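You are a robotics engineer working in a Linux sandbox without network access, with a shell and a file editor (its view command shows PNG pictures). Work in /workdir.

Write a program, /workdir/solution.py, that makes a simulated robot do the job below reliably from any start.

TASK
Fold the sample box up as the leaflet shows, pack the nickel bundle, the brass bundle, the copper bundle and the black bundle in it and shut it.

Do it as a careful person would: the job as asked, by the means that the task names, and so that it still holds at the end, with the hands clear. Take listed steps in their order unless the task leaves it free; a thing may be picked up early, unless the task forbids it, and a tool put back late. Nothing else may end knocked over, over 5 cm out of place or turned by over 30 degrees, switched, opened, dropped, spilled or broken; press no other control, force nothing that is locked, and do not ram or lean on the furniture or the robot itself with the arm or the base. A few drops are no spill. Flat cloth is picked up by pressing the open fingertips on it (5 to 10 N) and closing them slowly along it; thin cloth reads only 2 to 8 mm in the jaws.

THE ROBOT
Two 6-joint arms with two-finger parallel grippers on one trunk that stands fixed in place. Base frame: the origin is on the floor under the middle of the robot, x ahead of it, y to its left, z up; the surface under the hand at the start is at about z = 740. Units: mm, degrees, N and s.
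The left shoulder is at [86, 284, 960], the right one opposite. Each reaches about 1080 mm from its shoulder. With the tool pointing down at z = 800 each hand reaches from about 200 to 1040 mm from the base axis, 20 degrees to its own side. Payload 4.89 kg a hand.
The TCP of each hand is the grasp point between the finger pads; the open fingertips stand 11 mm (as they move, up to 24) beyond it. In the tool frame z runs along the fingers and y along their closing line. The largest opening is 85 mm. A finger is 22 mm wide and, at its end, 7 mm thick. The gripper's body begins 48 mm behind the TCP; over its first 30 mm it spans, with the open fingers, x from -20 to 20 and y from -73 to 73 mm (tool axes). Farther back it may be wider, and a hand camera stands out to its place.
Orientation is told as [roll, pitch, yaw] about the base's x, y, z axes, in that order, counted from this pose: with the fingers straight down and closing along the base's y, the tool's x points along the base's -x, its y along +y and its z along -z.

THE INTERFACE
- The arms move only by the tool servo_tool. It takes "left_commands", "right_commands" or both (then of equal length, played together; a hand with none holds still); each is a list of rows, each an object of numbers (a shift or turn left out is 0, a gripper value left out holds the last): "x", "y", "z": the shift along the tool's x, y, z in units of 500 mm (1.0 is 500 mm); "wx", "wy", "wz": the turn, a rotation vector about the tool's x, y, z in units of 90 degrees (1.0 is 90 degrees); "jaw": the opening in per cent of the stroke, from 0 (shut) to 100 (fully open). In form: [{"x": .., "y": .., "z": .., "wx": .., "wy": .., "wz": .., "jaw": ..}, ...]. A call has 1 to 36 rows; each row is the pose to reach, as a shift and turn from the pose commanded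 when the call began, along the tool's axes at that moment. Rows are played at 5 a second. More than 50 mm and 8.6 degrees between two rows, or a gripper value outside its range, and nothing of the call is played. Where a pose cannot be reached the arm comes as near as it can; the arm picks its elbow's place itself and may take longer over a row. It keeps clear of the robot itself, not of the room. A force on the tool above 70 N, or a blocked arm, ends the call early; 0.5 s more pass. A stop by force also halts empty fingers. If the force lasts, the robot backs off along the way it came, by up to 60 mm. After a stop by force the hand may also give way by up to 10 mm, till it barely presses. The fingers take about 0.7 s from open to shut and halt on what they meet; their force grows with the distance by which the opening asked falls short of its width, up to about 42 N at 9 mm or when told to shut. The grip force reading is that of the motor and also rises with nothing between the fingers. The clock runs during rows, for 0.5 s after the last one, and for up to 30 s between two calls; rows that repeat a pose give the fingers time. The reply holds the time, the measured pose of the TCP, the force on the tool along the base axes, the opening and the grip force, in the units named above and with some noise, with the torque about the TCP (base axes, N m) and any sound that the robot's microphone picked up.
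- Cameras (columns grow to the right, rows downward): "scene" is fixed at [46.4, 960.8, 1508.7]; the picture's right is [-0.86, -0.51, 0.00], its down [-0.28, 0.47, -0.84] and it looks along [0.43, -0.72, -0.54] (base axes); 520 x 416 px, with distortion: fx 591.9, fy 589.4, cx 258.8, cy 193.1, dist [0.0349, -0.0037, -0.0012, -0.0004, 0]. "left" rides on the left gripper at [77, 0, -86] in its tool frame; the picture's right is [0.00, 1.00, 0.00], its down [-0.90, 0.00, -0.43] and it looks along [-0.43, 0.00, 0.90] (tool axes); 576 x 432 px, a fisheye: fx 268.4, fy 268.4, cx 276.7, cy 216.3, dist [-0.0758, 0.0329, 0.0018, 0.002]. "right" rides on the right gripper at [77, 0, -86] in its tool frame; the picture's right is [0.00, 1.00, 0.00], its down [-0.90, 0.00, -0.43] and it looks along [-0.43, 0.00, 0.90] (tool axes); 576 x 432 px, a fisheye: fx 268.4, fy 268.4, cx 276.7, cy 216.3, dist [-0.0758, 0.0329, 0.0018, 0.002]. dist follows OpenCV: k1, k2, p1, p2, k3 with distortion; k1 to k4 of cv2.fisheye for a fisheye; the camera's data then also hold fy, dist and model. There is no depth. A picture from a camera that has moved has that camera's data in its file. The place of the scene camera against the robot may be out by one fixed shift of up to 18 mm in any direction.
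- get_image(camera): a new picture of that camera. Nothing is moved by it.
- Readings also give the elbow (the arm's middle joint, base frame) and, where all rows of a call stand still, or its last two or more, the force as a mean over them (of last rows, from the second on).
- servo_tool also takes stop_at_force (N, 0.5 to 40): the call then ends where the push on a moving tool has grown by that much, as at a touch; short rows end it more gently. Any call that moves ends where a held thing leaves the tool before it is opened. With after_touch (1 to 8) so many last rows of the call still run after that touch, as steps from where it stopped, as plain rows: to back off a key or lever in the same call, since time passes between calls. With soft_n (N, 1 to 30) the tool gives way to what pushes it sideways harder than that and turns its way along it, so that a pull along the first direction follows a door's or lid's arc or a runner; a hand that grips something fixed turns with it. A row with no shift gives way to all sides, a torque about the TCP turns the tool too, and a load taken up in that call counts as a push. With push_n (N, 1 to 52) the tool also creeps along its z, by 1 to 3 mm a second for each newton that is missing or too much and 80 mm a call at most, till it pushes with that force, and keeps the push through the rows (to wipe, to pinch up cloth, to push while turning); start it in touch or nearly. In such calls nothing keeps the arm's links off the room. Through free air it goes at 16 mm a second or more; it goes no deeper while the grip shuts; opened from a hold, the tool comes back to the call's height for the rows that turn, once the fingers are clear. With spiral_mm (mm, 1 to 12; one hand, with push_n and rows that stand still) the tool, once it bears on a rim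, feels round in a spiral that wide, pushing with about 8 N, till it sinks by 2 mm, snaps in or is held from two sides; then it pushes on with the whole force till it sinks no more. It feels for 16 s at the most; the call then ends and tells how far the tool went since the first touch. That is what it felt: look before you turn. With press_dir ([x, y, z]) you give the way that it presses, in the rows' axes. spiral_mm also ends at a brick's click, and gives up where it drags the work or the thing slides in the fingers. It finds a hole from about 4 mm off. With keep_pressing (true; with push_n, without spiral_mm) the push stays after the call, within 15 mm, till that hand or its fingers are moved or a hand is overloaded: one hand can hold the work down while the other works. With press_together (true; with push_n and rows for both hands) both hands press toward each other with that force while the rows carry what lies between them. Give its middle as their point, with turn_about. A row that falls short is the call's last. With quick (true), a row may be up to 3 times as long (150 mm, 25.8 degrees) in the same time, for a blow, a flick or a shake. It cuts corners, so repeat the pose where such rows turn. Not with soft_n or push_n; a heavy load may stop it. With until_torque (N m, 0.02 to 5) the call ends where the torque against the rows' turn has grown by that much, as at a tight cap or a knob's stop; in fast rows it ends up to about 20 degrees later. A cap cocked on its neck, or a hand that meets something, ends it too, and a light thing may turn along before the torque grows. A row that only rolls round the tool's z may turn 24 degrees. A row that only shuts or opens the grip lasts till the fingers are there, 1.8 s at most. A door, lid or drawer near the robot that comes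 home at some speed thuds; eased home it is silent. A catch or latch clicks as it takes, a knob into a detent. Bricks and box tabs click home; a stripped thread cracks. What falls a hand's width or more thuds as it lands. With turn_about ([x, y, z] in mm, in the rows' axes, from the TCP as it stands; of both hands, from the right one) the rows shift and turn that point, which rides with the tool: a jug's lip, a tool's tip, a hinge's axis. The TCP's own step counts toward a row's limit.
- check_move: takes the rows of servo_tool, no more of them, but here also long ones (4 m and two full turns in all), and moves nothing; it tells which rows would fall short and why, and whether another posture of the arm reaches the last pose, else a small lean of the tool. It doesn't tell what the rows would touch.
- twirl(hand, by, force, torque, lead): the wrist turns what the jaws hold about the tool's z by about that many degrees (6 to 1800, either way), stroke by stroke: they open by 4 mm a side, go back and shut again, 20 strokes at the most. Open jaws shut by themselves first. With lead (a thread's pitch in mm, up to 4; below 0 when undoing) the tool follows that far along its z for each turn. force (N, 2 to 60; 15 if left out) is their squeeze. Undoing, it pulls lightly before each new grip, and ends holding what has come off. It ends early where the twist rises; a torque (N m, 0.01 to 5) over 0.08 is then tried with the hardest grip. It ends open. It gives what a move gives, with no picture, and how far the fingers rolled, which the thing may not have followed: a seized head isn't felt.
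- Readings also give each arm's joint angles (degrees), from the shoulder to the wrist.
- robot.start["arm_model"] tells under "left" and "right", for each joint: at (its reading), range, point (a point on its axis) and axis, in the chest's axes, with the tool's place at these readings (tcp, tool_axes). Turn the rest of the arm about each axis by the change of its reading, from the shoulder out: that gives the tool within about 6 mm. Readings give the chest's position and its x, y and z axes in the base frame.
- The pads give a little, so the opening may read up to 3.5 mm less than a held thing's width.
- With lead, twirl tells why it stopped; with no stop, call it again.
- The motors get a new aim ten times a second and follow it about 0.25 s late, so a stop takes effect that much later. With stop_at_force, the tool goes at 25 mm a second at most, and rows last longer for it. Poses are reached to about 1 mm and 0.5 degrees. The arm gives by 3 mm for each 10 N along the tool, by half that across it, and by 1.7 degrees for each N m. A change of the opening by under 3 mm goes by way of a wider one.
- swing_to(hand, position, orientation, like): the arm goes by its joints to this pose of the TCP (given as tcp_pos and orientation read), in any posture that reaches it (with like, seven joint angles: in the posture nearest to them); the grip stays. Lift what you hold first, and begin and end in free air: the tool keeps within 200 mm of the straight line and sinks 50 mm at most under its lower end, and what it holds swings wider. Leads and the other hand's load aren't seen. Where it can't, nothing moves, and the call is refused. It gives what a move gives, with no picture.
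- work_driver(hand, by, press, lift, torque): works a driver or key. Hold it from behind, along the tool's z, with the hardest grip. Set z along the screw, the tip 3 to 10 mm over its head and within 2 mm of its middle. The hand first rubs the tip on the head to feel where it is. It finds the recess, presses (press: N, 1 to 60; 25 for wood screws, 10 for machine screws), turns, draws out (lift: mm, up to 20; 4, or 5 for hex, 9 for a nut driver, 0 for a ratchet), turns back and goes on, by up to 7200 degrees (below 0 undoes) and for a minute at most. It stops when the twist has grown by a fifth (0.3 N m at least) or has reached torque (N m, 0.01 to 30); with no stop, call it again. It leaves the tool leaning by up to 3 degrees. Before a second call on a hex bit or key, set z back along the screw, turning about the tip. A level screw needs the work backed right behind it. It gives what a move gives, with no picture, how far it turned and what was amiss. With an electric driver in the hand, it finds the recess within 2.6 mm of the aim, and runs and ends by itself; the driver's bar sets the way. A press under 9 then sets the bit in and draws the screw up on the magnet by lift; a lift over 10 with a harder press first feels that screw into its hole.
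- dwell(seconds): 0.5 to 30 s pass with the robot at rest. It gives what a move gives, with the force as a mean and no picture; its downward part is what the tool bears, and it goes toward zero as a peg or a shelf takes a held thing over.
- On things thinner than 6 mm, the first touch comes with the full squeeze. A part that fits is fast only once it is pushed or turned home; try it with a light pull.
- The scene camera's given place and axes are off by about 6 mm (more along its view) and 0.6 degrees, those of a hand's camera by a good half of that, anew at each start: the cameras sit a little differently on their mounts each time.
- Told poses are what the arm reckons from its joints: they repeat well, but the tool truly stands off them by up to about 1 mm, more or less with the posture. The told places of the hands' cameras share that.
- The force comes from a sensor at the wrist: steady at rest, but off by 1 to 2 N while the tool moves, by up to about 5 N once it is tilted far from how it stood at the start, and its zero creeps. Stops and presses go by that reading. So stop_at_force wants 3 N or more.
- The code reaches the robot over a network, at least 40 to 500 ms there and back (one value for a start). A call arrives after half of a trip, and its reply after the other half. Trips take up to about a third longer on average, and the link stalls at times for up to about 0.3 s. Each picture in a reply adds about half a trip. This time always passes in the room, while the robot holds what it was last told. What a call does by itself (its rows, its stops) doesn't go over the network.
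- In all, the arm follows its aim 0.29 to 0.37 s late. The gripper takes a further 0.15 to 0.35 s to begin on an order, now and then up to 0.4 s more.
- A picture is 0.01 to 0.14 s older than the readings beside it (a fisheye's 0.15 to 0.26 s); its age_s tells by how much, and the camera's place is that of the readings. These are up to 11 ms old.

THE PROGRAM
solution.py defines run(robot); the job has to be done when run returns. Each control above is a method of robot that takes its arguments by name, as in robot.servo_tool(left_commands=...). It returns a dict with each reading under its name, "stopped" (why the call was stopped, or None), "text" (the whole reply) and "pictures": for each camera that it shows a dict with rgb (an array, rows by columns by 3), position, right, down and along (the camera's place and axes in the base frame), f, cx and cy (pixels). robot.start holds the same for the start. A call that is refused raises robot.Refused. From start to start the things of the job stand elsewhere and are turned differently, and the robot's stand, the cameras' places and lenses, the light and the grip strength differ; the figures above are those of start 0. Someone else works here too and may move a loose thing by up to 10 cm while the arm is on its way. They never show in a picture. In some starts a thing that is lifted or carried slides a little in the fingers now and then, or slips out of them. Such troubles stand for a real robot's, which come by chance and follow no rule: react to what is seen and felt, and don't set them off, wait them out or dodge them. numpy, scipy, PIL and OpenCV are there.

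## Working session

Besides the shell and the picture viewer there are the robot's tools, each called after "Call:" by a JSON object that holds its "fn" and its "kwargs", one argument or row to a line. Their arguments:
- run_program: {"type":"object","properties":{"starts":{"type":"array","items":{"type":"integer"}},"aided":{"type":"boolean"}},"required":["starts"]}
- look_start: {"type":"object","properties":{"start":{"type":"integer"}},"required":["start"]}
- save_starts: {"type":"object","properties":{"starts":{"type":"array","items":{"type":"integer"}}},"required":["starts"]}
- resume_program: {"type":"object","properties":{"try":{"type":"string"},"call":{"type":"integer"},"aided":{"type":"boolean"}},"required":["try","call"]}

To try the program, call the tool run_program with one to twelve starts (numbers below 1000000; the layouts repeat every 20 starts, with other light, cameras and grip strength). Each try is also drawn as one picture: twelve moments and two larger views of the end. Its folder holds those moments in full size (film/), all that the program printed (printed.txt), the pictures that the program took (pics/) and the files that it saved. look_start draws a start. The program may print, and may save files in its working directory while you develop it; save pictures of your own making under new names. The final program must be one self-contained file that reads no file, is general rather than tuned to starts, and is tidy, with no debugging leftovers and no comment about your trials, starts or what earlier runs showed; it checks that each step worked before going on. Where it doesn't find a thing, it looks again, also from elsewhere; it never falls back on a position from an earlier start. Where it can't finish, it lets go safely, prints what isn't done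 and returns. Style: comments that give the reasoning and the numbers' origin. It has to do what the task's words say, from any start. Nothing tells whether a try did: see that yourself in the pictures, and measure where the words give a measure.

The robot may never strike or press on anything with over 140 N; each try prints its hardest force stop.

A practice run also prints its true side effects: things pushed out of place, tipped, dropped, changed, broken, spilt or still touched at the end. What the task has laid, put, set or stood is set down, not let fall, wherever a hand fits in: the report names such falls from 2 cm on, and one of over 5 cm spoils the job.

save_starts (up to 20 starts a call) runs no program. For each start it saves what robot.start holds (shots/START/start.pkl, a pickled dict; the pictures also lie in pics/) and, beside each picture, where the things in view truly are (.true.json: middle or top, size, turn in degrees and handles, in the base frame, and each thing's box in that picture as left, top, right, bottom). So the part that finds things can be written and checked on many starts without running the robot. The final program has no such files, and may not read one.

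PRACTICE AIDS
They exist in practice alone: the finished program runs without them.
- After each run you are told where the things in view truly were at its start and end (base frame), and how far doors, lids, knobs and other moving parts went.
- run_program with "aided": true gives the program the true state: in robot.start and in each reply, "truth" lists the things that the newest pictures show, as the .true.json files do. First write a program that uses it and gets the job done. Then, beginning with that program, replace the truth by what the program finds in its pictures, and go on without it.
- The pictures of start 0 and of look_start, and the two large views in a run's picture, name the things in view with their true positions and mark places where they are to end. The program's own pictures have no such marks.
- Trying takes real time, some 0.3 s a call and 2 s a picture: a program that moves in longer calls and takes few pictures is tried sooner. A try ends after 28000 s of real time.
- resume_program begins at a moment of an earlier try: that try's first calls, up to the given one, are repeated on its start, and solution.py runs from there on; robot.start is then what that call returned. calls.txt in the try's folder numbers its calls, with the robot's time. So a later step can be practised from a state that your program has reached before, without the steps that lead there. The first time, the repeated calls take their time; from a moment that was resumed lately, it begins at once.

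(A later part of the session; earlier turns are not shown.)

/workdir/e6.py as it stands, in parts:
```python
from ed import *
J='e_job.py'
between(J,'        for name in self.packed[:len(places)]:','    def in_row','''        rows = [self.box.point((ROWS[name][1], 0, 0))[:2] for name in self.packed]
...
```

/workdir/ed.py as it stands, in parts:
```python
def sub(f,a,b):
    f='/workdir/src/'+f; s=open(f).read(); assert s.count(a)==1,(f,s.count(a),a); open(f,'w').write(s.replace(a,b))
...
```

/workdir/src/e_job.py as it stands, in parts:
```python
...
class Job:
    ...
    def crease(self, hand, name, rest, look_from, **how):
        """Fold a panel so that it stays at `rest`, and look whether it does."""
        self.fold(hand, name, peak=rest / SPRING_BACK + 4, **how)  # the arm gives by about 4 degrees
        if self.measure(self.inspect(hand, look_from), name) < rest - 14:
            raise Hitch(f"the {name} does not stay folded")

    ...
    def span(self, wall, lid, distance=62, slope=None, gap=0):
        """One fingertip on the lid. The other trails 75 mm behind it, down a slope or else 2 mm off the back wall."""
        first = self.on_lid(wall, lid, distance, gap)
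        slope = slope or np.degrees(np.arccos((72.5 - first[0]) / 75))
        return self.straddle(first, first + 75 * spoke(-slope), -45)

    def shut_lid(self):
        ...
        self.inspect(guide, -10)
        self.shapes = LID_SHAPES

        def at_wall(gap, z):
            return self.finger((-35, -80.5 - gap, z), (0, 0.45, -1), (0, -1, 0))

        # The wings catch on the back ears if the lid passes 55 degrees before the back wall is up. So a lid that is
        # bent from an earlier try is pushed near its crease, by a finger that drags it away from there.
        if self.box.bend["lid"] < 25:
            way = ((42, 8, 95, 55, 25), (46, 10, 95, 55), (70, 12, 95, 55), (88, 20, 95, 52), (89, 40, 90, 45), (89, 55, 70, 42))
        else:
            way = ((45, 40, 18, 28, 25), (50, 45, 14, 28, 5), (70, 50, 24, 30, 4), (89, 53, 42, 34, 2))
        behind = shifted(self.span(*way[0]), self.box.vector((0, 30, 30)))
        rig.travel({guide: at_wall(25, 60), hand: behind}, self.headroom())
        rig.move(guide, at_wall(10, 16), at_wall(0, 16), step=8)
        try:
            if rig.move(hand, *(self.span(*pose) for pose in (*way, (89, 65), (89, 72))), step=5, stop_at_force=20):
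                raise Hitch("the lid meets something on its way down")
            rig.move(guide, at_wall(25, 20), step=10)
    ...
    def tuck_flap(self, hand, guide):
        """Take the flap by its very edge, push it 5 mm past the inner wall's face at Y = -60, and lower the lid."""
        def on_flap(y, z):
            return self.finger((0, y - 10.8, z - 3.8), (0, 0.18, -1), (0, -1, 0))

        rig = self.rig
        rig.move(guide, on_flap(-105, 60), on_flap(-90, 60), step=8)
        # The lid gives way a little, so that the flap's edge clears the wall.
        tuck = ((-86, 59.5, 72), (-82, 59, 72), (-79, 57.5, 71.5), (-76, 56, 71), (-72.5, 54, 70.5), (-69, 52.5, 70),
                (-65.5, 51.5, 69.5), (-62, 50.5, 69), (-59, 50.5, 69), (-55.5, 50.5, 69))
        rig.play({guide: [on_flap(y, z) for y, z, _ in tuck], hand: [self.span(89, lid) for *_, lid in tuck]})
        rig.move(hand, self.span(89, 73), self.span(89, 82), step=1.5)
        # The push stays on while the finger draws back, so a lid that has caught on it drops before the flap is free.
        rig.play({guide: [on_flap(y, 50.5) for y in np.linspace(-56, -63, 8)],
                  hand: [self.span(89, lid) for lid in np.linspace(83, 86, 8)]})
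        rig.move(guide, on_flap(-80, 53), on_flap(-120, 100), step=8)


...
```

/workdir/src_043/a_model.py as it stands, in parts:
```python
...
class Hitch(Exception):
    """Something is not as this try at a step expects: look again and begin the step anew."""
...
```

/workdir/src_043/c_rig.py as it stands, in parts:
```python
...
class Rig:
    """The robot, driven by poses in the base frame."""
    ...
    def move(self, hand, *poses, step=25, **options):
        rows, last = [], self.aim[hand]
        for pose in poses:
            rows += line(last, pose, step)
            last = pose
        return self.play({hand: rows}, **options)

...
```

```bash
cd /workdir && cat runs/051_start406/log.txt | cut -c1-230 | sed 's/np.float64//g'
```

```text
== step 19 call 308 shut the lid  [0s/1279]
#309 687s _fine:1562  F(-86.8,-9.6,144.0) F(-0,-0,0) | FRW=89 WT=78 IW=100 BW=46 LID=10 FLAP=53 FS=88 FFE=90 FBE=85 FW=96 box=377,16,y180 nickel=424,17,752 brass=406,18,752 copper=372,16,752 black=332,16,752 
#310 687s inspect:879 LOOK |  
  fit 0.97 [376.4  16.2 269.4] err(0.6,-0.2,-0.6)
#311 692s _fine:1562  F(-34.8,-105.6,59.8) F(-1,0,0) R(-47.0,233.3,86.1) F(2,2,-3) j75.5 | NFE=90 NW=97 
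#312 694s _fine:1562  F(-35.2,-80.5,15.7) F(-1,0,-0) | NS=89 
#313 701s _fine:1555  R(-44.8,110.3,104.8) F(2,3,-4) j75.5 | LID=14 FBE=88 
#314 702s _fine:1557  R(-45.1,101.0,105.1) F(2,3,-4) j75.5 | LID=15 
   aim mid [-45.  100.2 105.3] fingers [((78.1), (135.6)), ((122.3), (75.0))] grasp 0.1 M [-6.4  1.8 -2. ]
#315 704s _fine:1557  R(-44.3,91.1,104.8) F(2,3,-4) j75.5 | FBE=89 
   aim mid [-45.   90.3 105.4] fingers [((67.9), (135.5)), ((112.7), (75.3))] grasp 0.0 M [-6.9  1.8 -2.8]
#316 705s _fine:1557  R(-44.5,81.0,105.2) F(2,3,-4) j75.5 | LID=16 
   aim mid [-45.   80.5 105.5] fingers [((57.8), (135.4)), ((103.1), (75.7))] grasp 0.1 M [-6.3  1.7 -2.1]
#317 706s _fine:1557  R(-44.4,71.4,105.4) F(2,3,-3) j75.5 | LID=17 FBE=90 
   aim mid [-45.   70.6 105.7] fingers [((47.6), (135.3)), ((93.5), (76.0))] grasp 0.1 M [-5.9  1.9 -2.3]
#318 708s _fine:1557  R(-44.2,62.7,102.6) F(1,4,-3) j75.5 | BW=91 LID=20 
   aim mid [-45.   62.1 103.3] fingers [((38.5), (132.5)), ((85.7), (74.2))] grasp 0.6 M [-6.6  1.6 -2.4]
#319 709s _fine:1557  R(-44.6,55.1,98.2) F(2,3,-2) j75.5 | LID=26 
   aim mid [-45.   55.   98.5] fingers [((30.4), (126.8)), ((79.6), (70.2))] grasp 1.0 M [-5.7  2.  -2. ]
#320 710s _fine:1557  R(-43.7,48.3,93.5) F(1,3,-2) j75.5 | LID=32 
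   aim mid [-45.   47.9  93.7] fingers [((22.3), (121.1)), ((73.5), (66.2))] grasp 1.1 M [-5.9  1.5 -1.8]
#321 712s _fine:1557  R(-44.0,41.2,88.7) F(2,4,-2) j75.5 | LID=38 
   aim mid [-45.   40.8  88.9] fingers [((14.3), (115.4)), ((67.3), (62.3))] grasp 0.1 M [-5.9  2.2 -2.4]
#322 713s _fine:1557  R(-43.8,41.5,79.8) F(1,3,-1) j75.5 | LID=42 
   aim mid [-45.   41.1  79.8] fingers [((14.2), (105.9)), ((68.1), (53.8))] grasp 1.2 M [-5.1  1.6 -1.7]
#323 714s _fine:1557  R(-43.9,41.8,70.8) F(1,3,-0) j75.5 | LID=47 
   aim mid [-45.   41.5  70.8] fingers [((14.1), (96.4)), ((68.9), (45.2))] grasp 0.9 M [-4.2  1.9 -1.6]
#324 715s _fine:1557  R(-43.7,42.1,61.6) F(1,2,-0) j75.5 | LID=53 
   aim mid [-45.   41.9  61.8] fingers [((14.0), (86.9)), ((69.7), (36.7))] grasp 0.9 M [-5.   1.8 -1.3]
#325 716s _fine:1557  R(-43.6,43.4,52.8) F(1,2,-0) j75.5 | LID=59 
   aim mid [-45.   43.   53.3] fingers [((14.4), (77.6)), ((71.6), (29.0))] grasp 1.0 M [-4.9  1.3 -1.1]
#326 718s _fine:1557  R(-44.0,42.0,43.6) F(1,3,-1) j75.5 | LID=70 
   aim mid [-45.   42.1  44.2] fingers [((11.6), (66.1)), ((72.5), (22.3))] grasp 0.8 M [-4.5  1.5 -0.8]
#327 720s _fine:1562  R(-43.8,49.9,65.6) F(1,2,-2) j75.5 | BW=90 LID=52 
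#328 722s _fine:1562  R(-44.7,233.8,85.2) F(2,2,-4) j75.5 | LID=33 FBE=85 
!! FAILED shut the lid RuntimeError('stop here') tep(*arguments)
  File "solution.py", line 1525, in f
    try: return step(*a)
                ~~~~^^^^
  File "solution.py", line 1408, in shut_lid
    if rig.move(hand, *(self.span(*pose) for pose in (*way, (89, 65), (89, 72))), step=5, stop_at_force=20):
       ~~~~~~~~^^^^^^^^^^^^^^^^^^^^^^^^^^^^^^^^^^^^^^^^^^^^^^^^^^^^^^^^^^^^^^^^^^^^^^^^^^^^^^^^^^^^^^^^^^^^
  File "solution.py", line 625, in move
    return self.play({hand: rows}, **options)
           ~~~~~~~~~^^^^^^^^^^^^^^^^^^^^^^^^^
  File "solution.py", line 1561, in _fine
    raise RuntimeError('stop here')
RuntimeError: stop here

== end {'FRW': 89, 'WT': 78, 'IW': 100, 'BW': 90, 'LID': 33, 'FLAP': 53, 'NS': 89, 'NFE': 90, 'NW': 97, 'FS': 88, 'FFE': 90, 'FBE': 85, 'FW': 96} [('ni', array([-47.6,  -1.3,  12. ])), ('br', array([-29.6,  -2.1,  12. ])), ('co', 
```

```bash
cd /workdir && cat ed.py | head -20; python - <<'EOF'
from ed import *
sub('e_job.py','''        if self.box.bend["lid"] < 25:
            way = ((42, 8, 95, 55, 25), (46, 10, 95, 55), (70, 12, 95, 55), (88, 20, 95, 52), (89, 40, 90, 45), (89, 55, 70, 42))
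''','''        # The slopes take the trailing fingertip down 5 mm behind the back wall's top edge, on which it would hook.
        if self.box.bend["lid"] < 25:
            way = ((42, 8, 95, 55, 25), (46, 10, 95, 55), (70, 12, 95, 55), (88, 20, 95, 50), (89, 40, 90, 38), (89, 55, 70, 34))
''')
sub('e_job.py','''        rig.move(hand, self.span(89, 73), self.span(89, 82), step=1.5)
''','''        # The lid comes down with 5 N or less. A harder push on a flap that is not going in would flatten its crease.
        if rig.move(hand, self.span(89, 73), self.span(89, 82), step=1.5, stop_at_force=13):
            raise Hitch("the flap does not go in")
''')
EOF
cat src/x_badguide.py src/x_abort.py
```

```text
def sub(f,a,b):
    f='/workdir/src/'+f; s=open(f).read(); assert s.count(a)==1,(f,s.count(a),a); open(f,'w').write(s.replace(a,b))
def between(f,a,b,new):
    f='/workdir/src/'+f; s=open(f).read(); assert s.count(a)==1,(a,s.count(a)); i=s.index(a); j=s.index(b,i+1) if b else len(s); open(f,'w').write(s[:i]+new+s[j:])
_f=Job.finger; _sl=Job.shut_lid; TRY=[0]
def _shut(self):
    TRY[0]+=1; return _sl(self)
def _finger(self,tip,fingers=(0,0,-1),camera=(1,0,0),opening=0.0):
    if TRY[0]==1 and tuple(fingers)==(0,0.18,-1): tip=np.add(tip,(0,-FAULT,0))
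    return _f(self,tip,fingers,camera,opening)
Job.finger=_finger; Job.shut_lid=_shut; FAULT=9
_tf=Job.tuck_flap; TRY=[0]
def _tuck(self,hand,guide):
    TRY[0]+=1
    if TRY[0]==1: self.rig.wait(25); raise Hitch('test')
    return _tf(self,hand,guide)
Job.tuck_flap=_tuck
```

```bash
cd /workdir && cat > src/x_flapstop.py <<'EOF'
_mv=Rig.move; TRY=[0]
def _move(self,hand,*poses,step=25,**o):
    if o.get('stop_at_force')==13 and TRY[0]==0:
        TRY[0]+=1; _mv(self,hand,poses[0],step=step,**o); return True
    return _mv(self,hand,*poses,step=step,**o)
Rig.move=_move
EOF
./mk -r 050/406 19 x_flapstop.py
```

```text
/workdir/runs/050_start406
call 308
```

Call:
{"fn": "resume_program", "kwargs": {
  "try": "runs/050_start406",
  "call": 308,
  "aided": true
}}

```text
start 406: the program ran to its end; ended at 802 s after 38 calls; force stops 0; side effects: none; picture: runs/052_start406/film.png
truly, at the start (base frame, mm): sample box middle [383.0, -55.0, 741.0], turned 179.0 degrees; nickel bundle middle [600.0, 192.0, 749.0], turned 63.0 degrees; sample box inside top [383.0, -56.0, 743.0], turned 179.0 degrees; brass bundle middle [575.0, 21.0, 749.0], turned 100.0 degrees; copper bundle middle [580.0, -63.0, 749.0], turned 95.0 degrees; black bundle middle [545.0, -246.0, 749.0], turned -124.0 degrees; sample box left front ear middle [483.0, 37.0, 741.0], turned to -0.0 degrees (shut 90.0, open 0.0); sample box inner wall middle [385.0, 86.0, 741.0], turned to 0.0 degrees (shut 90.0, open 0.0); sample box wall top middle [385.0, 61.0, 741.0], turned to -0.0 degrees (shut 90.0, open 0.0); sample box left lid wing middle [469.0, -235.0, 741.0], turned to 0.0 degrees (shut 90.0, open 0.0); sample box front wall middle [385.0, 36.0, 741.0], turned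 to -0.0 degrees (shut 90.0, open 0.0); green tray middle [660.0, -510.0, 755.0], turned -90.0 degrees; box leaflet middle [768.0, -40.0, 873.0], turned -87.0 degrees; sample box left side middle [482.0, -56.0, 741.0], turned to 0.0 degrees (shut 90.0, open 0.0); sample box left back ear middle [480.0, -146.0, 741.0], turned to 0.0 degrees (shut 90.0, open 0.0); sample box lid flap middle [380.0, -312.0, 741.0], turned to 0.0 degrees (shut 90.0, open 0.0)
truly, at the end (base frame, mm): sample box middle [377.0, 16.0, 741.0], turned 180.0 degrees; nickel bundle middle [425.0, 17.0, 752.0], turned -1.0 degrees; sample box inside top [377.0, 14.0, 743.0], turned 180.0 degrees; brass bundle middle [406.0, 18.0, 752.0], turned 0.0 degrees; copper bundle middle [372.0, 16.0, 752.0], turned 2.0 degrees; black bundle middle [332.0, 15.0, 752.0], turned 180.0 degrees; yellow cloth middle [382.0, -592.0, 756.0], its own corners [[398.0, -432.0, 741.0], [376.0, -516.0, 741.0], [285.0, -706.0, 741.0], [460.0, -598.0, 741.0]], 36% lying open; green tray middle [660.0, -510.0, 755.0], turned -90.0 degrees
truly, parts that move: sample box left front ear turns from 90 (shut) to 0 (open) degrees: -0 at the start, -0 to -0 on the way, -0 at the end; sample box inner wall turns from 90 (shut) to 0 (open) degrees: 0 at the start, 0 to 101.7 on the way, 101.7 at the end; sample box wall top turns from 90 (shut) to 0 (open) degrees: -0 at the start, -0 to 78.4 on the way, 77.3 at the end; sample box left lid wing turns from 90 (shut) to 0 (open) degrees: 0 at the start, 0 to 95.7 on the way, 95.6 at the end; sample box front wall turns from 90 (shut) to 0 (open) degrees: -0 at the start, -0 to 90.4 on the way, 89.5 at the end; sample box left side turns from 90 (shut) to 0 (open) degrees: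 0 at the start, 0 to 89.5 on the way, 89.5 at the end; sample box left back ear turns from 90 (shut) to 0 (open) degrees: 0 at the start, 0 to 90 on the way, 89.3 at the end; sample box lid flap turns from 90 (shut) to 0 (open) degrees: 0 at the start, 0 to 100 on the way, 84.8 at the end
```

```bash
cd /workdir && cat runs/052_start406/log.txt | grep -v "fit 0.[0-7]" | cut -c1-200
```

```text
== step 19 call 308 shut the lid  [0s/1]
#309 687s inspect:878  F(-86.7,-9.6,143.8) F(-0,-0,0) | FRW=89 WT=78 IW=100 BW=46 LID=10 FLAP=53 NFE=90 FS=88 FBE=85 FW=96 box=377,16,y180 nickel=424,17,752 brass=406,18,752 copper=372,16,752 black=33
#310 687s inspect:879 LOOK |  
  fit 0.97 [376.6  16.2 269.4] err(0.4,-0.2,-0.6)
#311 692s shut_lid:1406  F(-35.3,-106.0,60.1) F(-1,1,1) R(-46.3,233.9,85.9) F(2,2,-4) j75.5 | NS=89 NW=97 
#312 694s _move:1558  F(-34.8,-80.7,15.7) F(-1,0,-0) |  
#313 702s _move:1558  R(-45.9,91.3,106.4) F(2,3,-3) j75.5 | BW=82 LID=16 FBE=89 
#314 707s _move:1558  R(-45.2,42.3,45.2) F(-0,2,-0) j75.5 | BW=91 LID=69 FBE=90 
#315 709s _move:1558  F(-34.9,-105.3,19.6) F(-1,1,-0) |  
#316 711s _move:1558  F(-0.1,-100.7,56.1) F(-1,1,-0) |  
#317 714s tuck_flap:1435  F(-0.1,-67.9,46.6) F(0,-6,1) R(-45.4,43.1,49.3) F(3,5,4) j76.2 | FRW=90 IW=101 BW=88 LID=66 FLAP=91 FBE=89 
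#318 715s _move:1557  R(-45.2,41.9,47.0) F(2,5,5) j76.2 | BW=89 LID=69 FLAP=96 
#319 717s _move:1558  R(-45.3,49.8,66.0) F(1,2,-2) j75.5 | BW=83 LID=67 FLAP=72 
#320 720s _move:1558  R(-45.4,233.7,86.1) F(2,2,-4) j75.5 | FLAP=71 
!! HITCH the flap does not go in
#321 723s _move:1558  F(-0.2,-66.2,199.3) F(-1,0,0) | BW=47 LID=36 FLAP=54 FBE=85 
#322 724s withdraw:953  R(-45.5,236.6,88.1) F(2,2,-4) j85.1 |  
#323 727s _move:1558  R(-45.0,236.8,199.6) F(2,2,-4) j85.1 |  
#324 730s overview:811  F(-98.8,-182.0,400.4) F(-1,-0,-1) R(-102.5,215.0,400.5) F(-0,0,0) |  
#325 730s overview:812 LOOK |  
#326 730s overview:812 LOOK |  
  fit 0.88 [375.9  17.1 269.5] err(1.1,-1.1,-0.5)
  bundles  black err[-2.5 -3.4 -1.5] nickel err[-53.3 -15.4   3.8]
#327 740s park:805  F(0.4,-503.1,266.4) F(-1,0,0) R(-9.0,536.7,265.8) F(0,-0,0) |  
#328 744s inspect:878  F(-85.8,-9.8,144.3) F(-1,-0,1) |  
#329 744s inspect:879 LOOK |  
  fit 0.80 [378.4  17.4 269.8] err(-1.4,-1.4,-0.2)
  fit 0.85 [377.1  15.8 269.6] err(-0.1,0.2,-0.4)
#330 750s shut_lid:1406  F(-35.2,-105.8,60.2) F(-1,1,1) R(-45.4,190.6,59.3) F(0,1,-1) j74.7 |  
#331 752s _move:1558  F(-35.0,-80.9,15.8) F(-2,0,0) |  
#332 760s _move:1558  R(-45.2,42.0,44.0) F(1,3,-1) j75.1 | BW=91 LID=70 NBE=90 FBE=90 
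#333 762s _move:1558  F(-34.9,-105.9,19.7) F(-1,1,0) |  
#334 764s _move:1558  F(-0.1,-101.1,55.6) F(-1,-1,0) |  
#335 767s tuck_flap:1435  F(0.2,-67.2,47.1) F(-0,-5,1) R(-45.2,43.5,47.2) F(1,4,1) j75.5 | BW=88 LID=69 FLAP=95 FBE=89 
#336 769s _move:1558  R(-44.9,42.0,36.9) F(1,4,3) j75.5 | BW=87 LID=82 FLAP=100 NBE=89 
#337 771s tuck_flap:1440  F(-0.2,-73.5,46.5) F(-1,0,-0) R(-44.9,41.3,31.9) F(1,3,1) j75.1 | FRW=89 BW=88 LID=87 FLAP=91 
#338 774s _move:1558  F(-0.1,-131.4,95.8) F(-1,1,-0) | BW=87 LID=88 
#339 776s _move:1558  R(-45.2,40.2,23.1) F(2,2,6) j75.5 | FRW=90 WT=77 IW=102 BW=88 LID=94 FLAP=85 NBE=90 FS=89 FBE=90 
#340 785s shut_lid:1415 dwell | NBE=89 FS=90 FBE=89 
#341 787s _move:1558  R(-45.4,48.4,41.6) F(1,1,-2) j74.7 | BW=87 LID=95 
#342 789s _move:1558  R(-44.8,190.8,59.2) F(1,1,-1) j74.7 |  
#343 793s stand_back:942  F(-21.3,-280.7,219.3) F(-1,-0,0) | NS=90 
#344 796s inspect:878  R(-86.2,189.9,143.5) F(0,1,0) |  
#345 796s inspect:879 LOOK |  
  fit 0.97 [376.7  16.  269.7] err(0.3,0.0,-0.3)
  bend lid 90.0 true 94.6
== step 20 call 345 take the hands away  [796s/172]
#346 802s park:805  F(-0.2,-504.0,266.1) F(-1,1,0) R(-6.7,535.5,266.2) F(0,-0,0) |  
== DONE [802s/177]
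== end {'FRW': 90, 'WT': 77, 'IW': 102, 'BW': 87, 'LID': 95, 'FLAP': 85, 'NS': 90, 'NFE': 90, 'NBE': 89, 'NW': 97, 'FS': 90, 'FBE': 89, 'FW': 96} [('ni', array([-48.3,  -1.3,  12. ])), ('br', array([-
```

```bash
cd /workdir && ls pics | head -50; python moved.py 050; cat moved.py
```

```text
a70.png
a76.png
all_left.png
all_right.png
all_scene.png
blank.png
layouts.png
leaf009.png
leaf011.png
leaf013.png
t.png
050_start406 ['brass s17 #290 [11  0]']
050_start415 ['brass s17 #270 [ 9 -1]']
import re,glob,sys,numpy as np
for f in sorted(sum([glob.glob('runs/%s_start*/log.txt'%r) for r in sys.argv[1:]],[])):
    last={}; out=[]; step=0
    for l in open(f):
        if l.startswith('== step'): step=int(l.split()[2])
        for n,x,y in re.findall(r'(box|nickel|brass|copper|black)=(-?\d+),(-?\d+)',l):
            p=np.array([int(x),int(y)])
            if n in last and np.linalg.norm(p-last[n])>9 and not (n!='box' and step==15+['nickel','brass','copper','black'].index(n)) and not (n=='box' and 'make_room' in l) and step<19:
                out.append('%s s%d %s %s'%(n,step,l.split()[0],p-last[n]))
            last[n]=p
    if out: print(f[5:-8],out)
```

View /workdir/pics/leaf011.png

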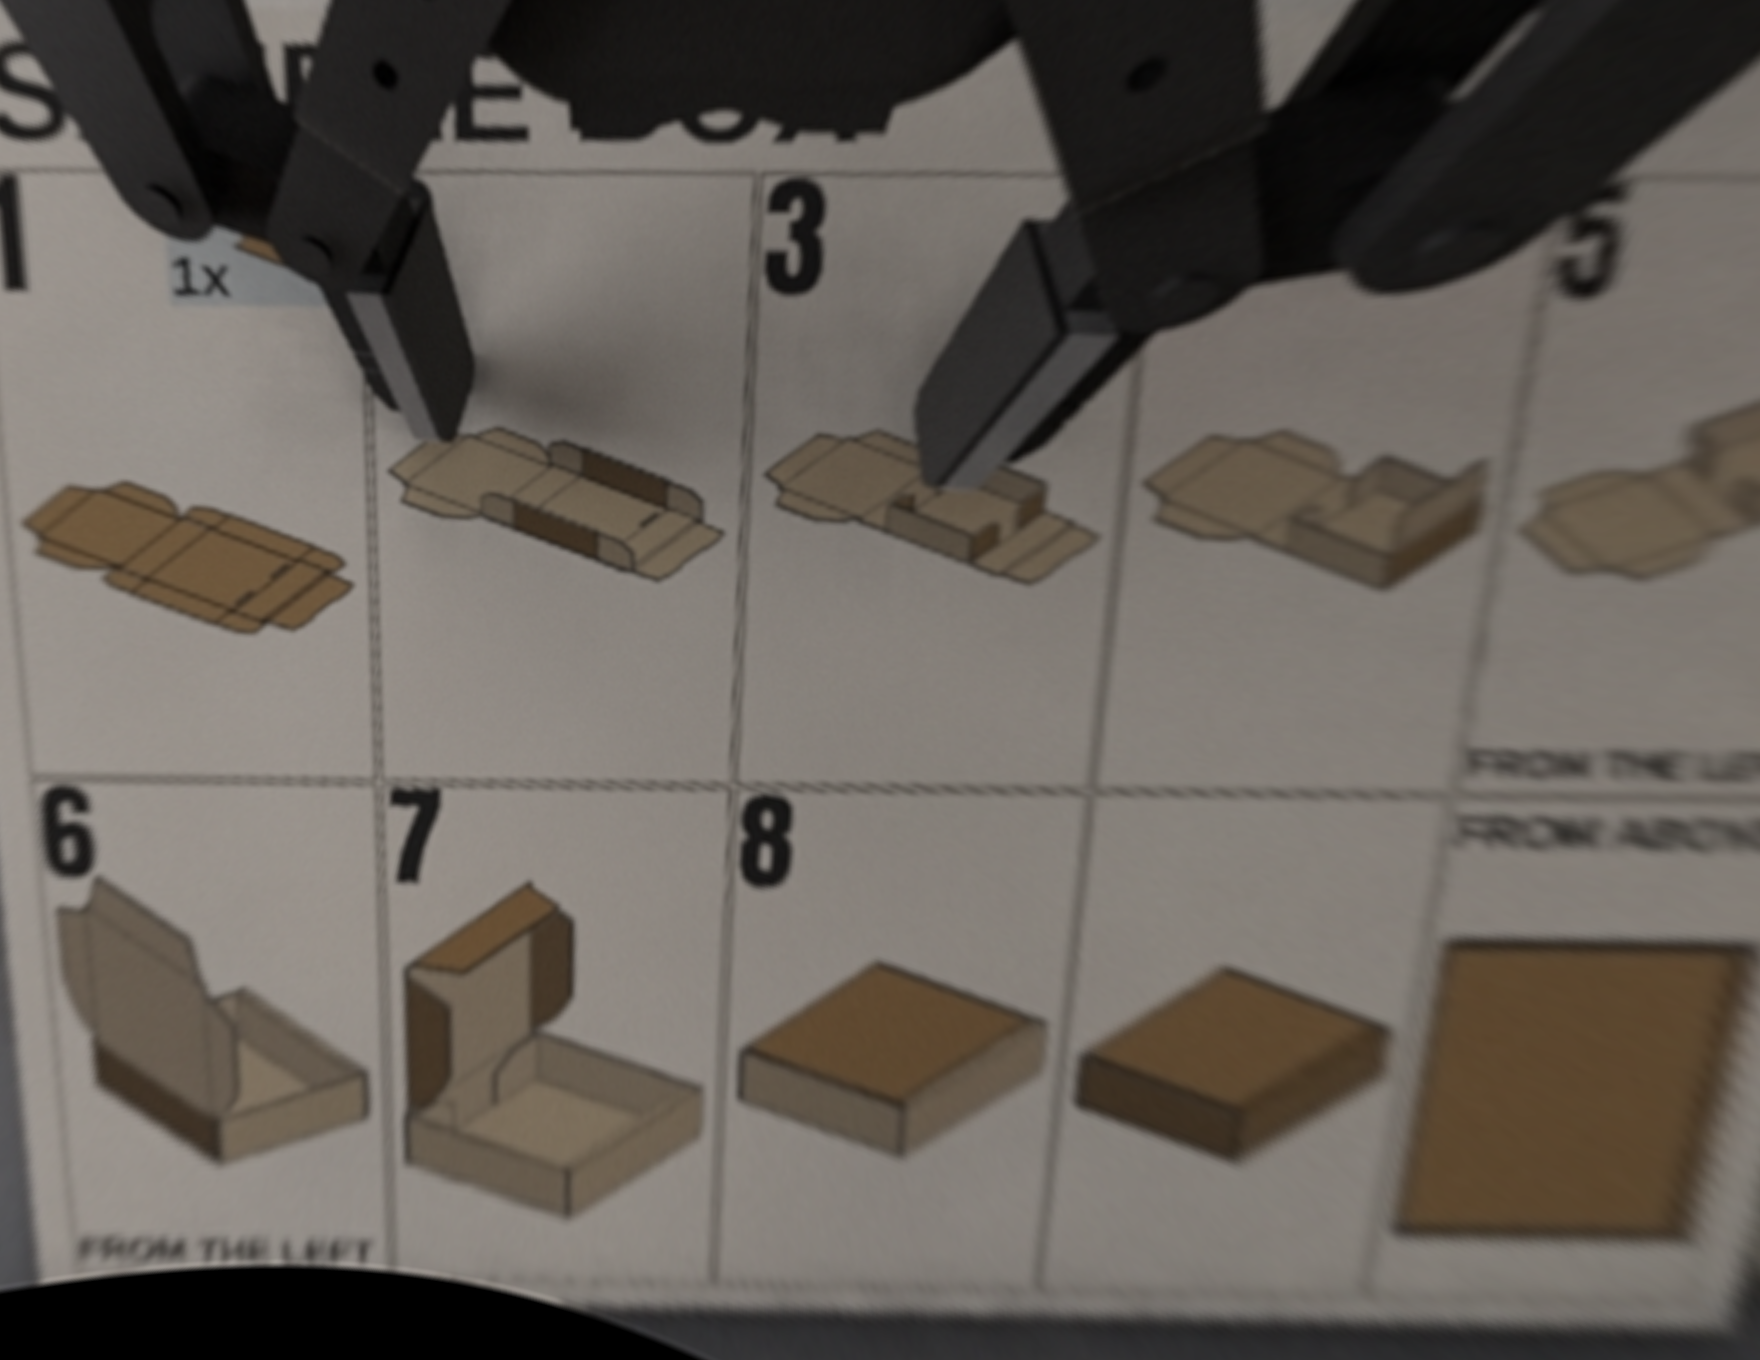

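View /workdir/pics/leaf013.png

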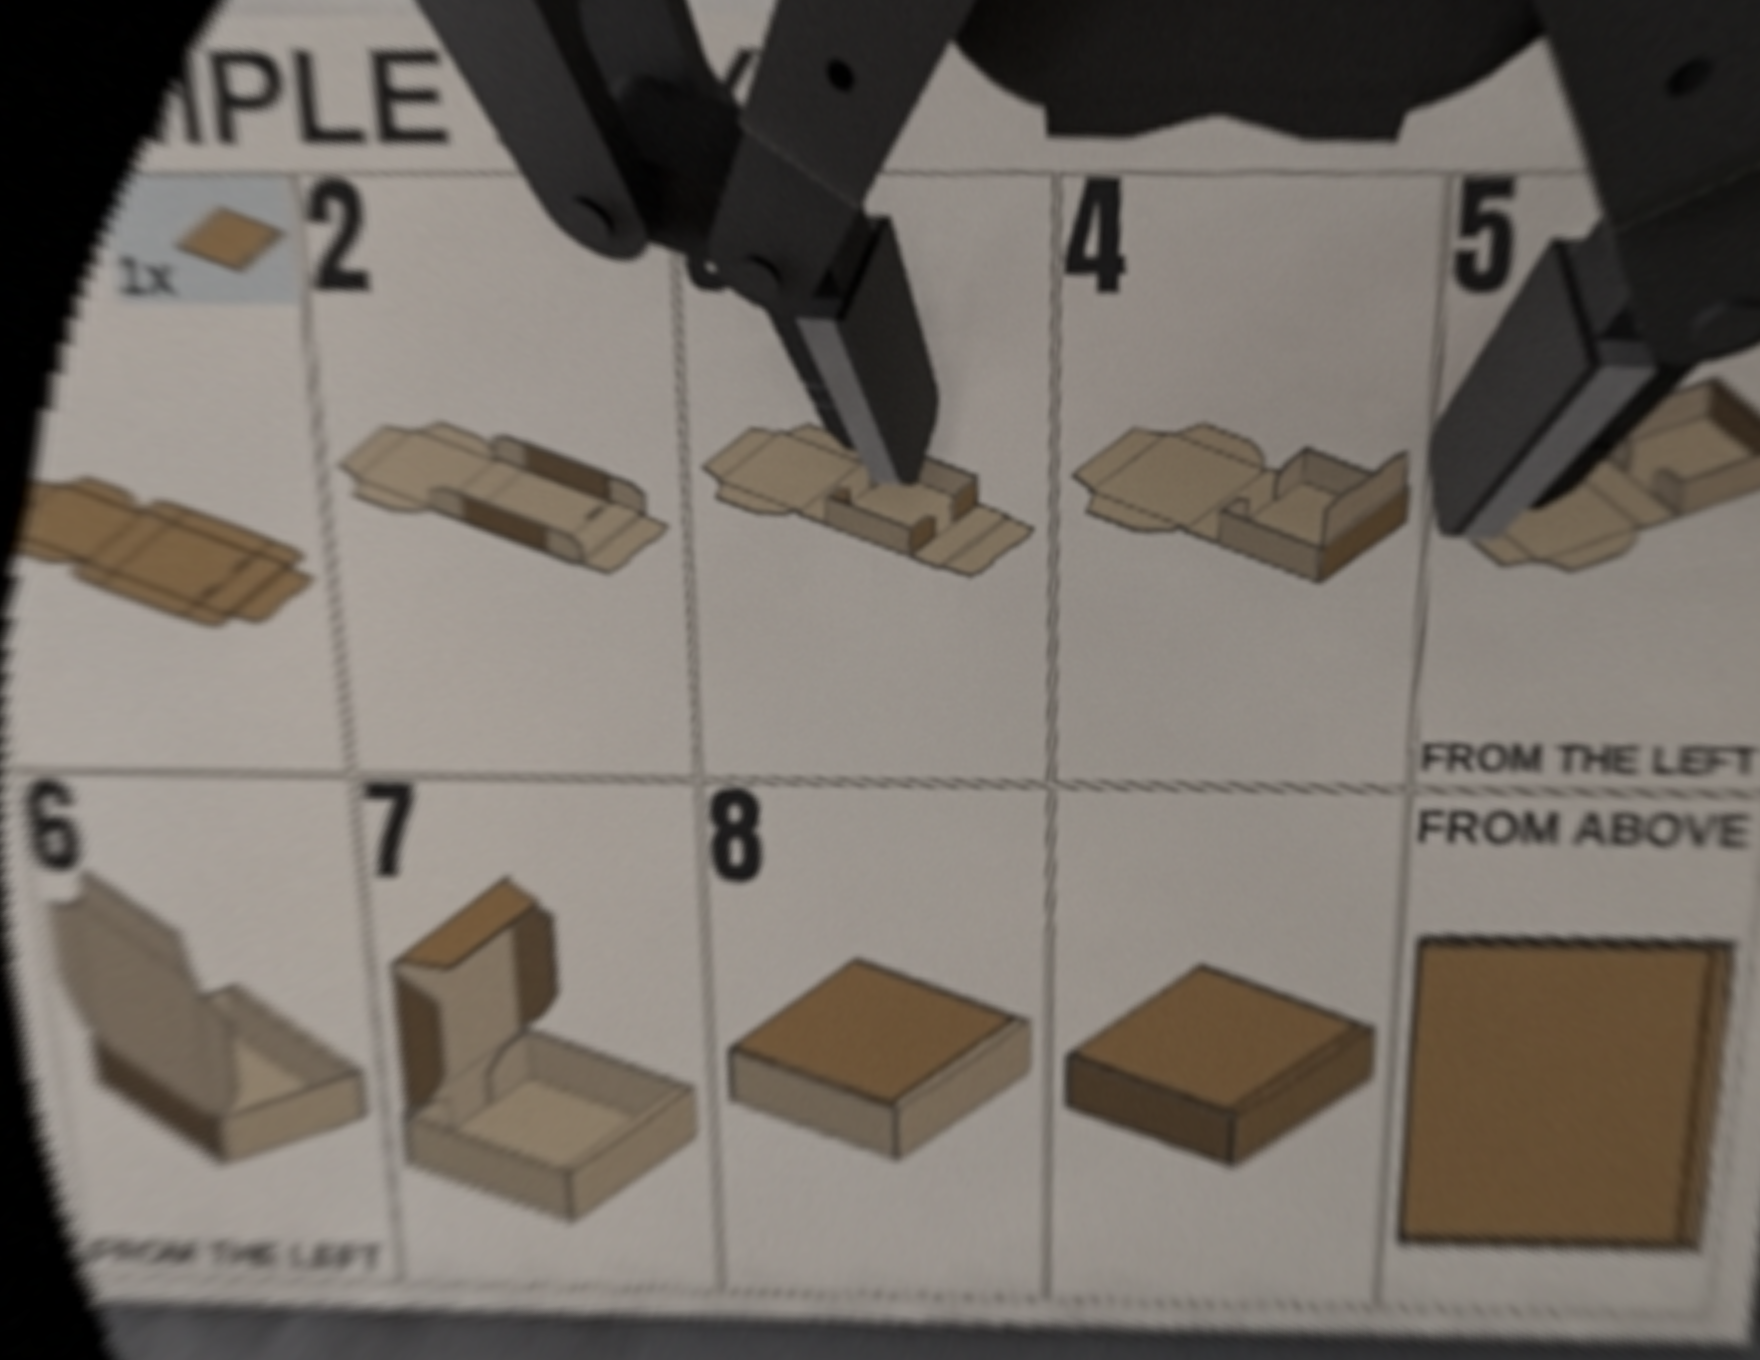

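```bash
cd /workdir && ./mk final && awk 'length>120{print FILENAME":"FNR": "length": "$0}' src/[a-e]_*.py; grep -n -i -E "\btry\b|tries|trial|start [0-9]|earlier|run " solution.py
```

```text
src/b_vision.py:18: 121: HAND_HULL = np.array([(x, y * sign, z) for xs, y, z in (((-14, 14), 12, 27), ((-22, 22), 75, -45), ((-40, 105), 40, -85),
src/b_vision.py:208: 121:             guess = guess.changed(search_box(view, guess, within, guess.place[2] + np.arange(-spread, spread + 1, step)))
src/b_vision.py:311: 125:     return [fit_bundle(grid, tone, spot) for spot in points[peaks & (np.linalg.norm(points - middle[:2], axis=-1) < radius)]]
src/b_vision.py:315: 121:     """The bundles on the table near a point, as {name: (x, y, heading)}. The view from most nearly above counts most."""
src/c_rig.py:132: 121:                 if "out of reach" in self.reading["text"] and np.linalg.norm(self.pose(hand)[0] - self.aim[hand][0]) > 8:
src/c_rig.py:137: 122:             # A stop halts the fingers. Those within 3 mm of their aim are not asked again, or they would open wide first.
src/c_rig.py:170: 121:             return within_reach(hand, shifted(pose, UP * max(0.0, TABLE + height - (pose[0] + SHUT * pose[1][:, 2])[2])))
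src/d_plan.py:22: 124:              "front": [(0, -130)], "rear": [(126, 200), (83, 250), (60, 264), (0, 295), (-40, 350), (-40, 410), (-40, 475)]}
src/e_job.py:101: 123:             box, share = max((fit_box([view], Box(search_box(view, Box((420, 0, 90)), 280, range(0, 360, 4))), np.zeros(6))
src/e_job.py:128: 122:         return {name: place for name, place in found.items() if name not in self.packed and not self.box.holds(place[:2])}
src/e_job.py:310: 123:         self.rig.play({hand: line(self.rig.aim[hand], rows[0], 15)[:-1] + rows + line(clear, shifted(clear, 80 * UP), 25)})
src/e_job.py:544: 126:             return self.finger((-50, *self.on_lid(wall, lid, distance) + 11 * spoke(-35)), (0, *-spoke(55)), (0, *spoke(-35)))
src/e_job.py:548: 127:         rig.move(hand, under(40, 0, 112), under(60, 0, 105), under(80, 0, 100), under(90, 3, 100), under(90, 25, 100), step=10)
src/e_job.py:550: 127:         rig.move(hand, under(80, 10, 100), under(45, 5, 100), shifted(under(45, 5, 100), self.box.vector((0, 70, 0))), step=15)
src/e_job.py:594: 122:         apart = np.reshape([np.sum((place[:2] - row) ** 2) for place in places for row in rows], (len(places), len(rows)))
src/e_job.py:595: 124:         return next((places[number] for number, row in zip(*linear_sum_assignment(apart)) if row == len(self.packed)), None)
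src/e_job.py:671: 122:         """Bring the lid down with the rear hand, while the front one keeps the box from sliding and tucks the flap in."""
src/e_job.py:684: 129:             way = ((42, 8, 95, 55, 25), (46, 10, 95, 55), (70, 12, 95, 55), (88, 20, 95, 50), (89, 40, 90, 38), (89, 55, 70, 34))
22:    """Something is not as this try at a step expects: look again and begin the step anew."""
305:        trial = model(values)
306:        return np.concatenate([e.misses(trial) for e in edges])
346:    # Where the panel hides in front of other card, a run of angles scores alike: take its middle.
559:        try:
768:        for tries in range(1, 5):
769:            try:
770:                if tries > 1 and self.box:
777:                if tries == 4:
993:            return 0.0  # an earlier try has already lifted it
1347:        try:
1399:        # bent from an earlier try is pushed near its crease, by a finger that drags it away from there.
1408:        try:
1449:        try:
```

```bash
cd /workdir && cat fake.py; rm -rf src_052; cp -r src src_052
```

```text
# dry run without physics: catches coding errors and too-long rows
import sys,numpy as np,pickle
from scipy.spatial.transform import Rotation as Ro
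src=open('solution.py').read(); G={}; import os; os.makedirs('/tmp/fk',exist_ok=True); os.chdir('/tmp/fk'); exec(compile(src,'solution.py','exec'),G)
L=G['LEVEL']
class Fake:
    class Refused(Exception): pass
    def __init__(s,place):
        s.p={'left':(np.array([600,300,1000.]),L),'right':(np.array([600,-300,1000.]),L)}; s.j={'left':85,'right':85}; s.t=0; s.F=np.zeros(3); s.start=s.rd(); s.place=place; s.worst={}
    def rd(s,**k):
        r=dict(time_s=s.t,stopped=None,text='heard: click',pictures={'left':None,'right':None})
        for h,(p,R) in s.p.items(): r.update({h+'_tcp_pos':p,h+'_orientation':Ro.from_matrix(R@L).as_euler('xyz',degrees=True),h+'_contact_force':s.F,h+'_opening':s.j[h]})
        return r
    def servo_tool(s,**k):
        import traceback; names=[x.name for x in traceback.extract_stack()]
        for h in s.p:
            rows=k.get(h+'_commands')
            if not rows: continue
            assert len(rows)<=36; p0,R0=s.p[h]
            for r in rows:
                p=p0+R0@np.array([r['x'],r['y'],r['z']])*500; R=R0@Ro.from_rotvec(np.array([r['wx'],r['wy'],r['wz']])*np.pi/2).as_matrix()
                d=np.linalg.norm(p-s.p[h][0]); a=np.degrees(Ro.from_matrix(s.p[h][1].T@R).magnitude())
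                assert d<50 and a<8.6,(d,a); s.p[h]=(p,R)
                if 'jaw' in r: s.j[h]=r['jaw']*.85
            if 'grip' in names and s.j[h]==0: s.j[h]=17 if 'pack' in names else 9 if 'latch_front_wall' in names else 3
            n=len(rows)
            s.F=np.zeros(3)
            if 'lift_edge' in names and s.p[h][0][2]<765:
                f=sys._getframe()
                while f.f_code.co_name!='lift_edge': f=f.f_back
                s.F=f.f_locals['self'].box.vector(f.f_locals['out'])*15
        s.t+=n*.2+.8; return s.rd()
    def dwell(s,seconds): s.t+=seconds; return s.rd()
    def get_image(s,camera): s.t+=1; return s.rd()
    def check_move(s,**k): return s.rd()
for place in((410,65,270),(458,-19,55)):
    class V:
        def __init__(s,p,h,*a): s.hand=h; s.eye=np.zeros(3)
    G['View']=V; G['search_box']=lambda *a:place; G['_fit']=lambda v,b,*a,**k:(b,1)
    G['_mb']=lambda v,b,n,a:80 if 'side' in n else b.bend[n]
    G['_fb']=lambda *a:{n:np.array([620,150-100*i,40*i+.5]) for i,n in enumerate(G['BUNDLES'])}
    G['_bt']=lambda v,b:[np.r_[b.point((G['ROWS'][n][1],0,0))[:2],b.place[2]] for n in G['BUNDLES'] if n in G['SPY'].job.lifted]
    G['_fit']=lambda v,b,*a,**k:(b,0 if len(v)==4 and v[0].hand in sys.argv else 1)
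    G['run'](Fake(place))
print(''.join(l for l in open('log.txt') if l[:4] in('== D','!! H','!! F') or l[0] not in '# =' or l.startswith('  File'))[:5000])
```

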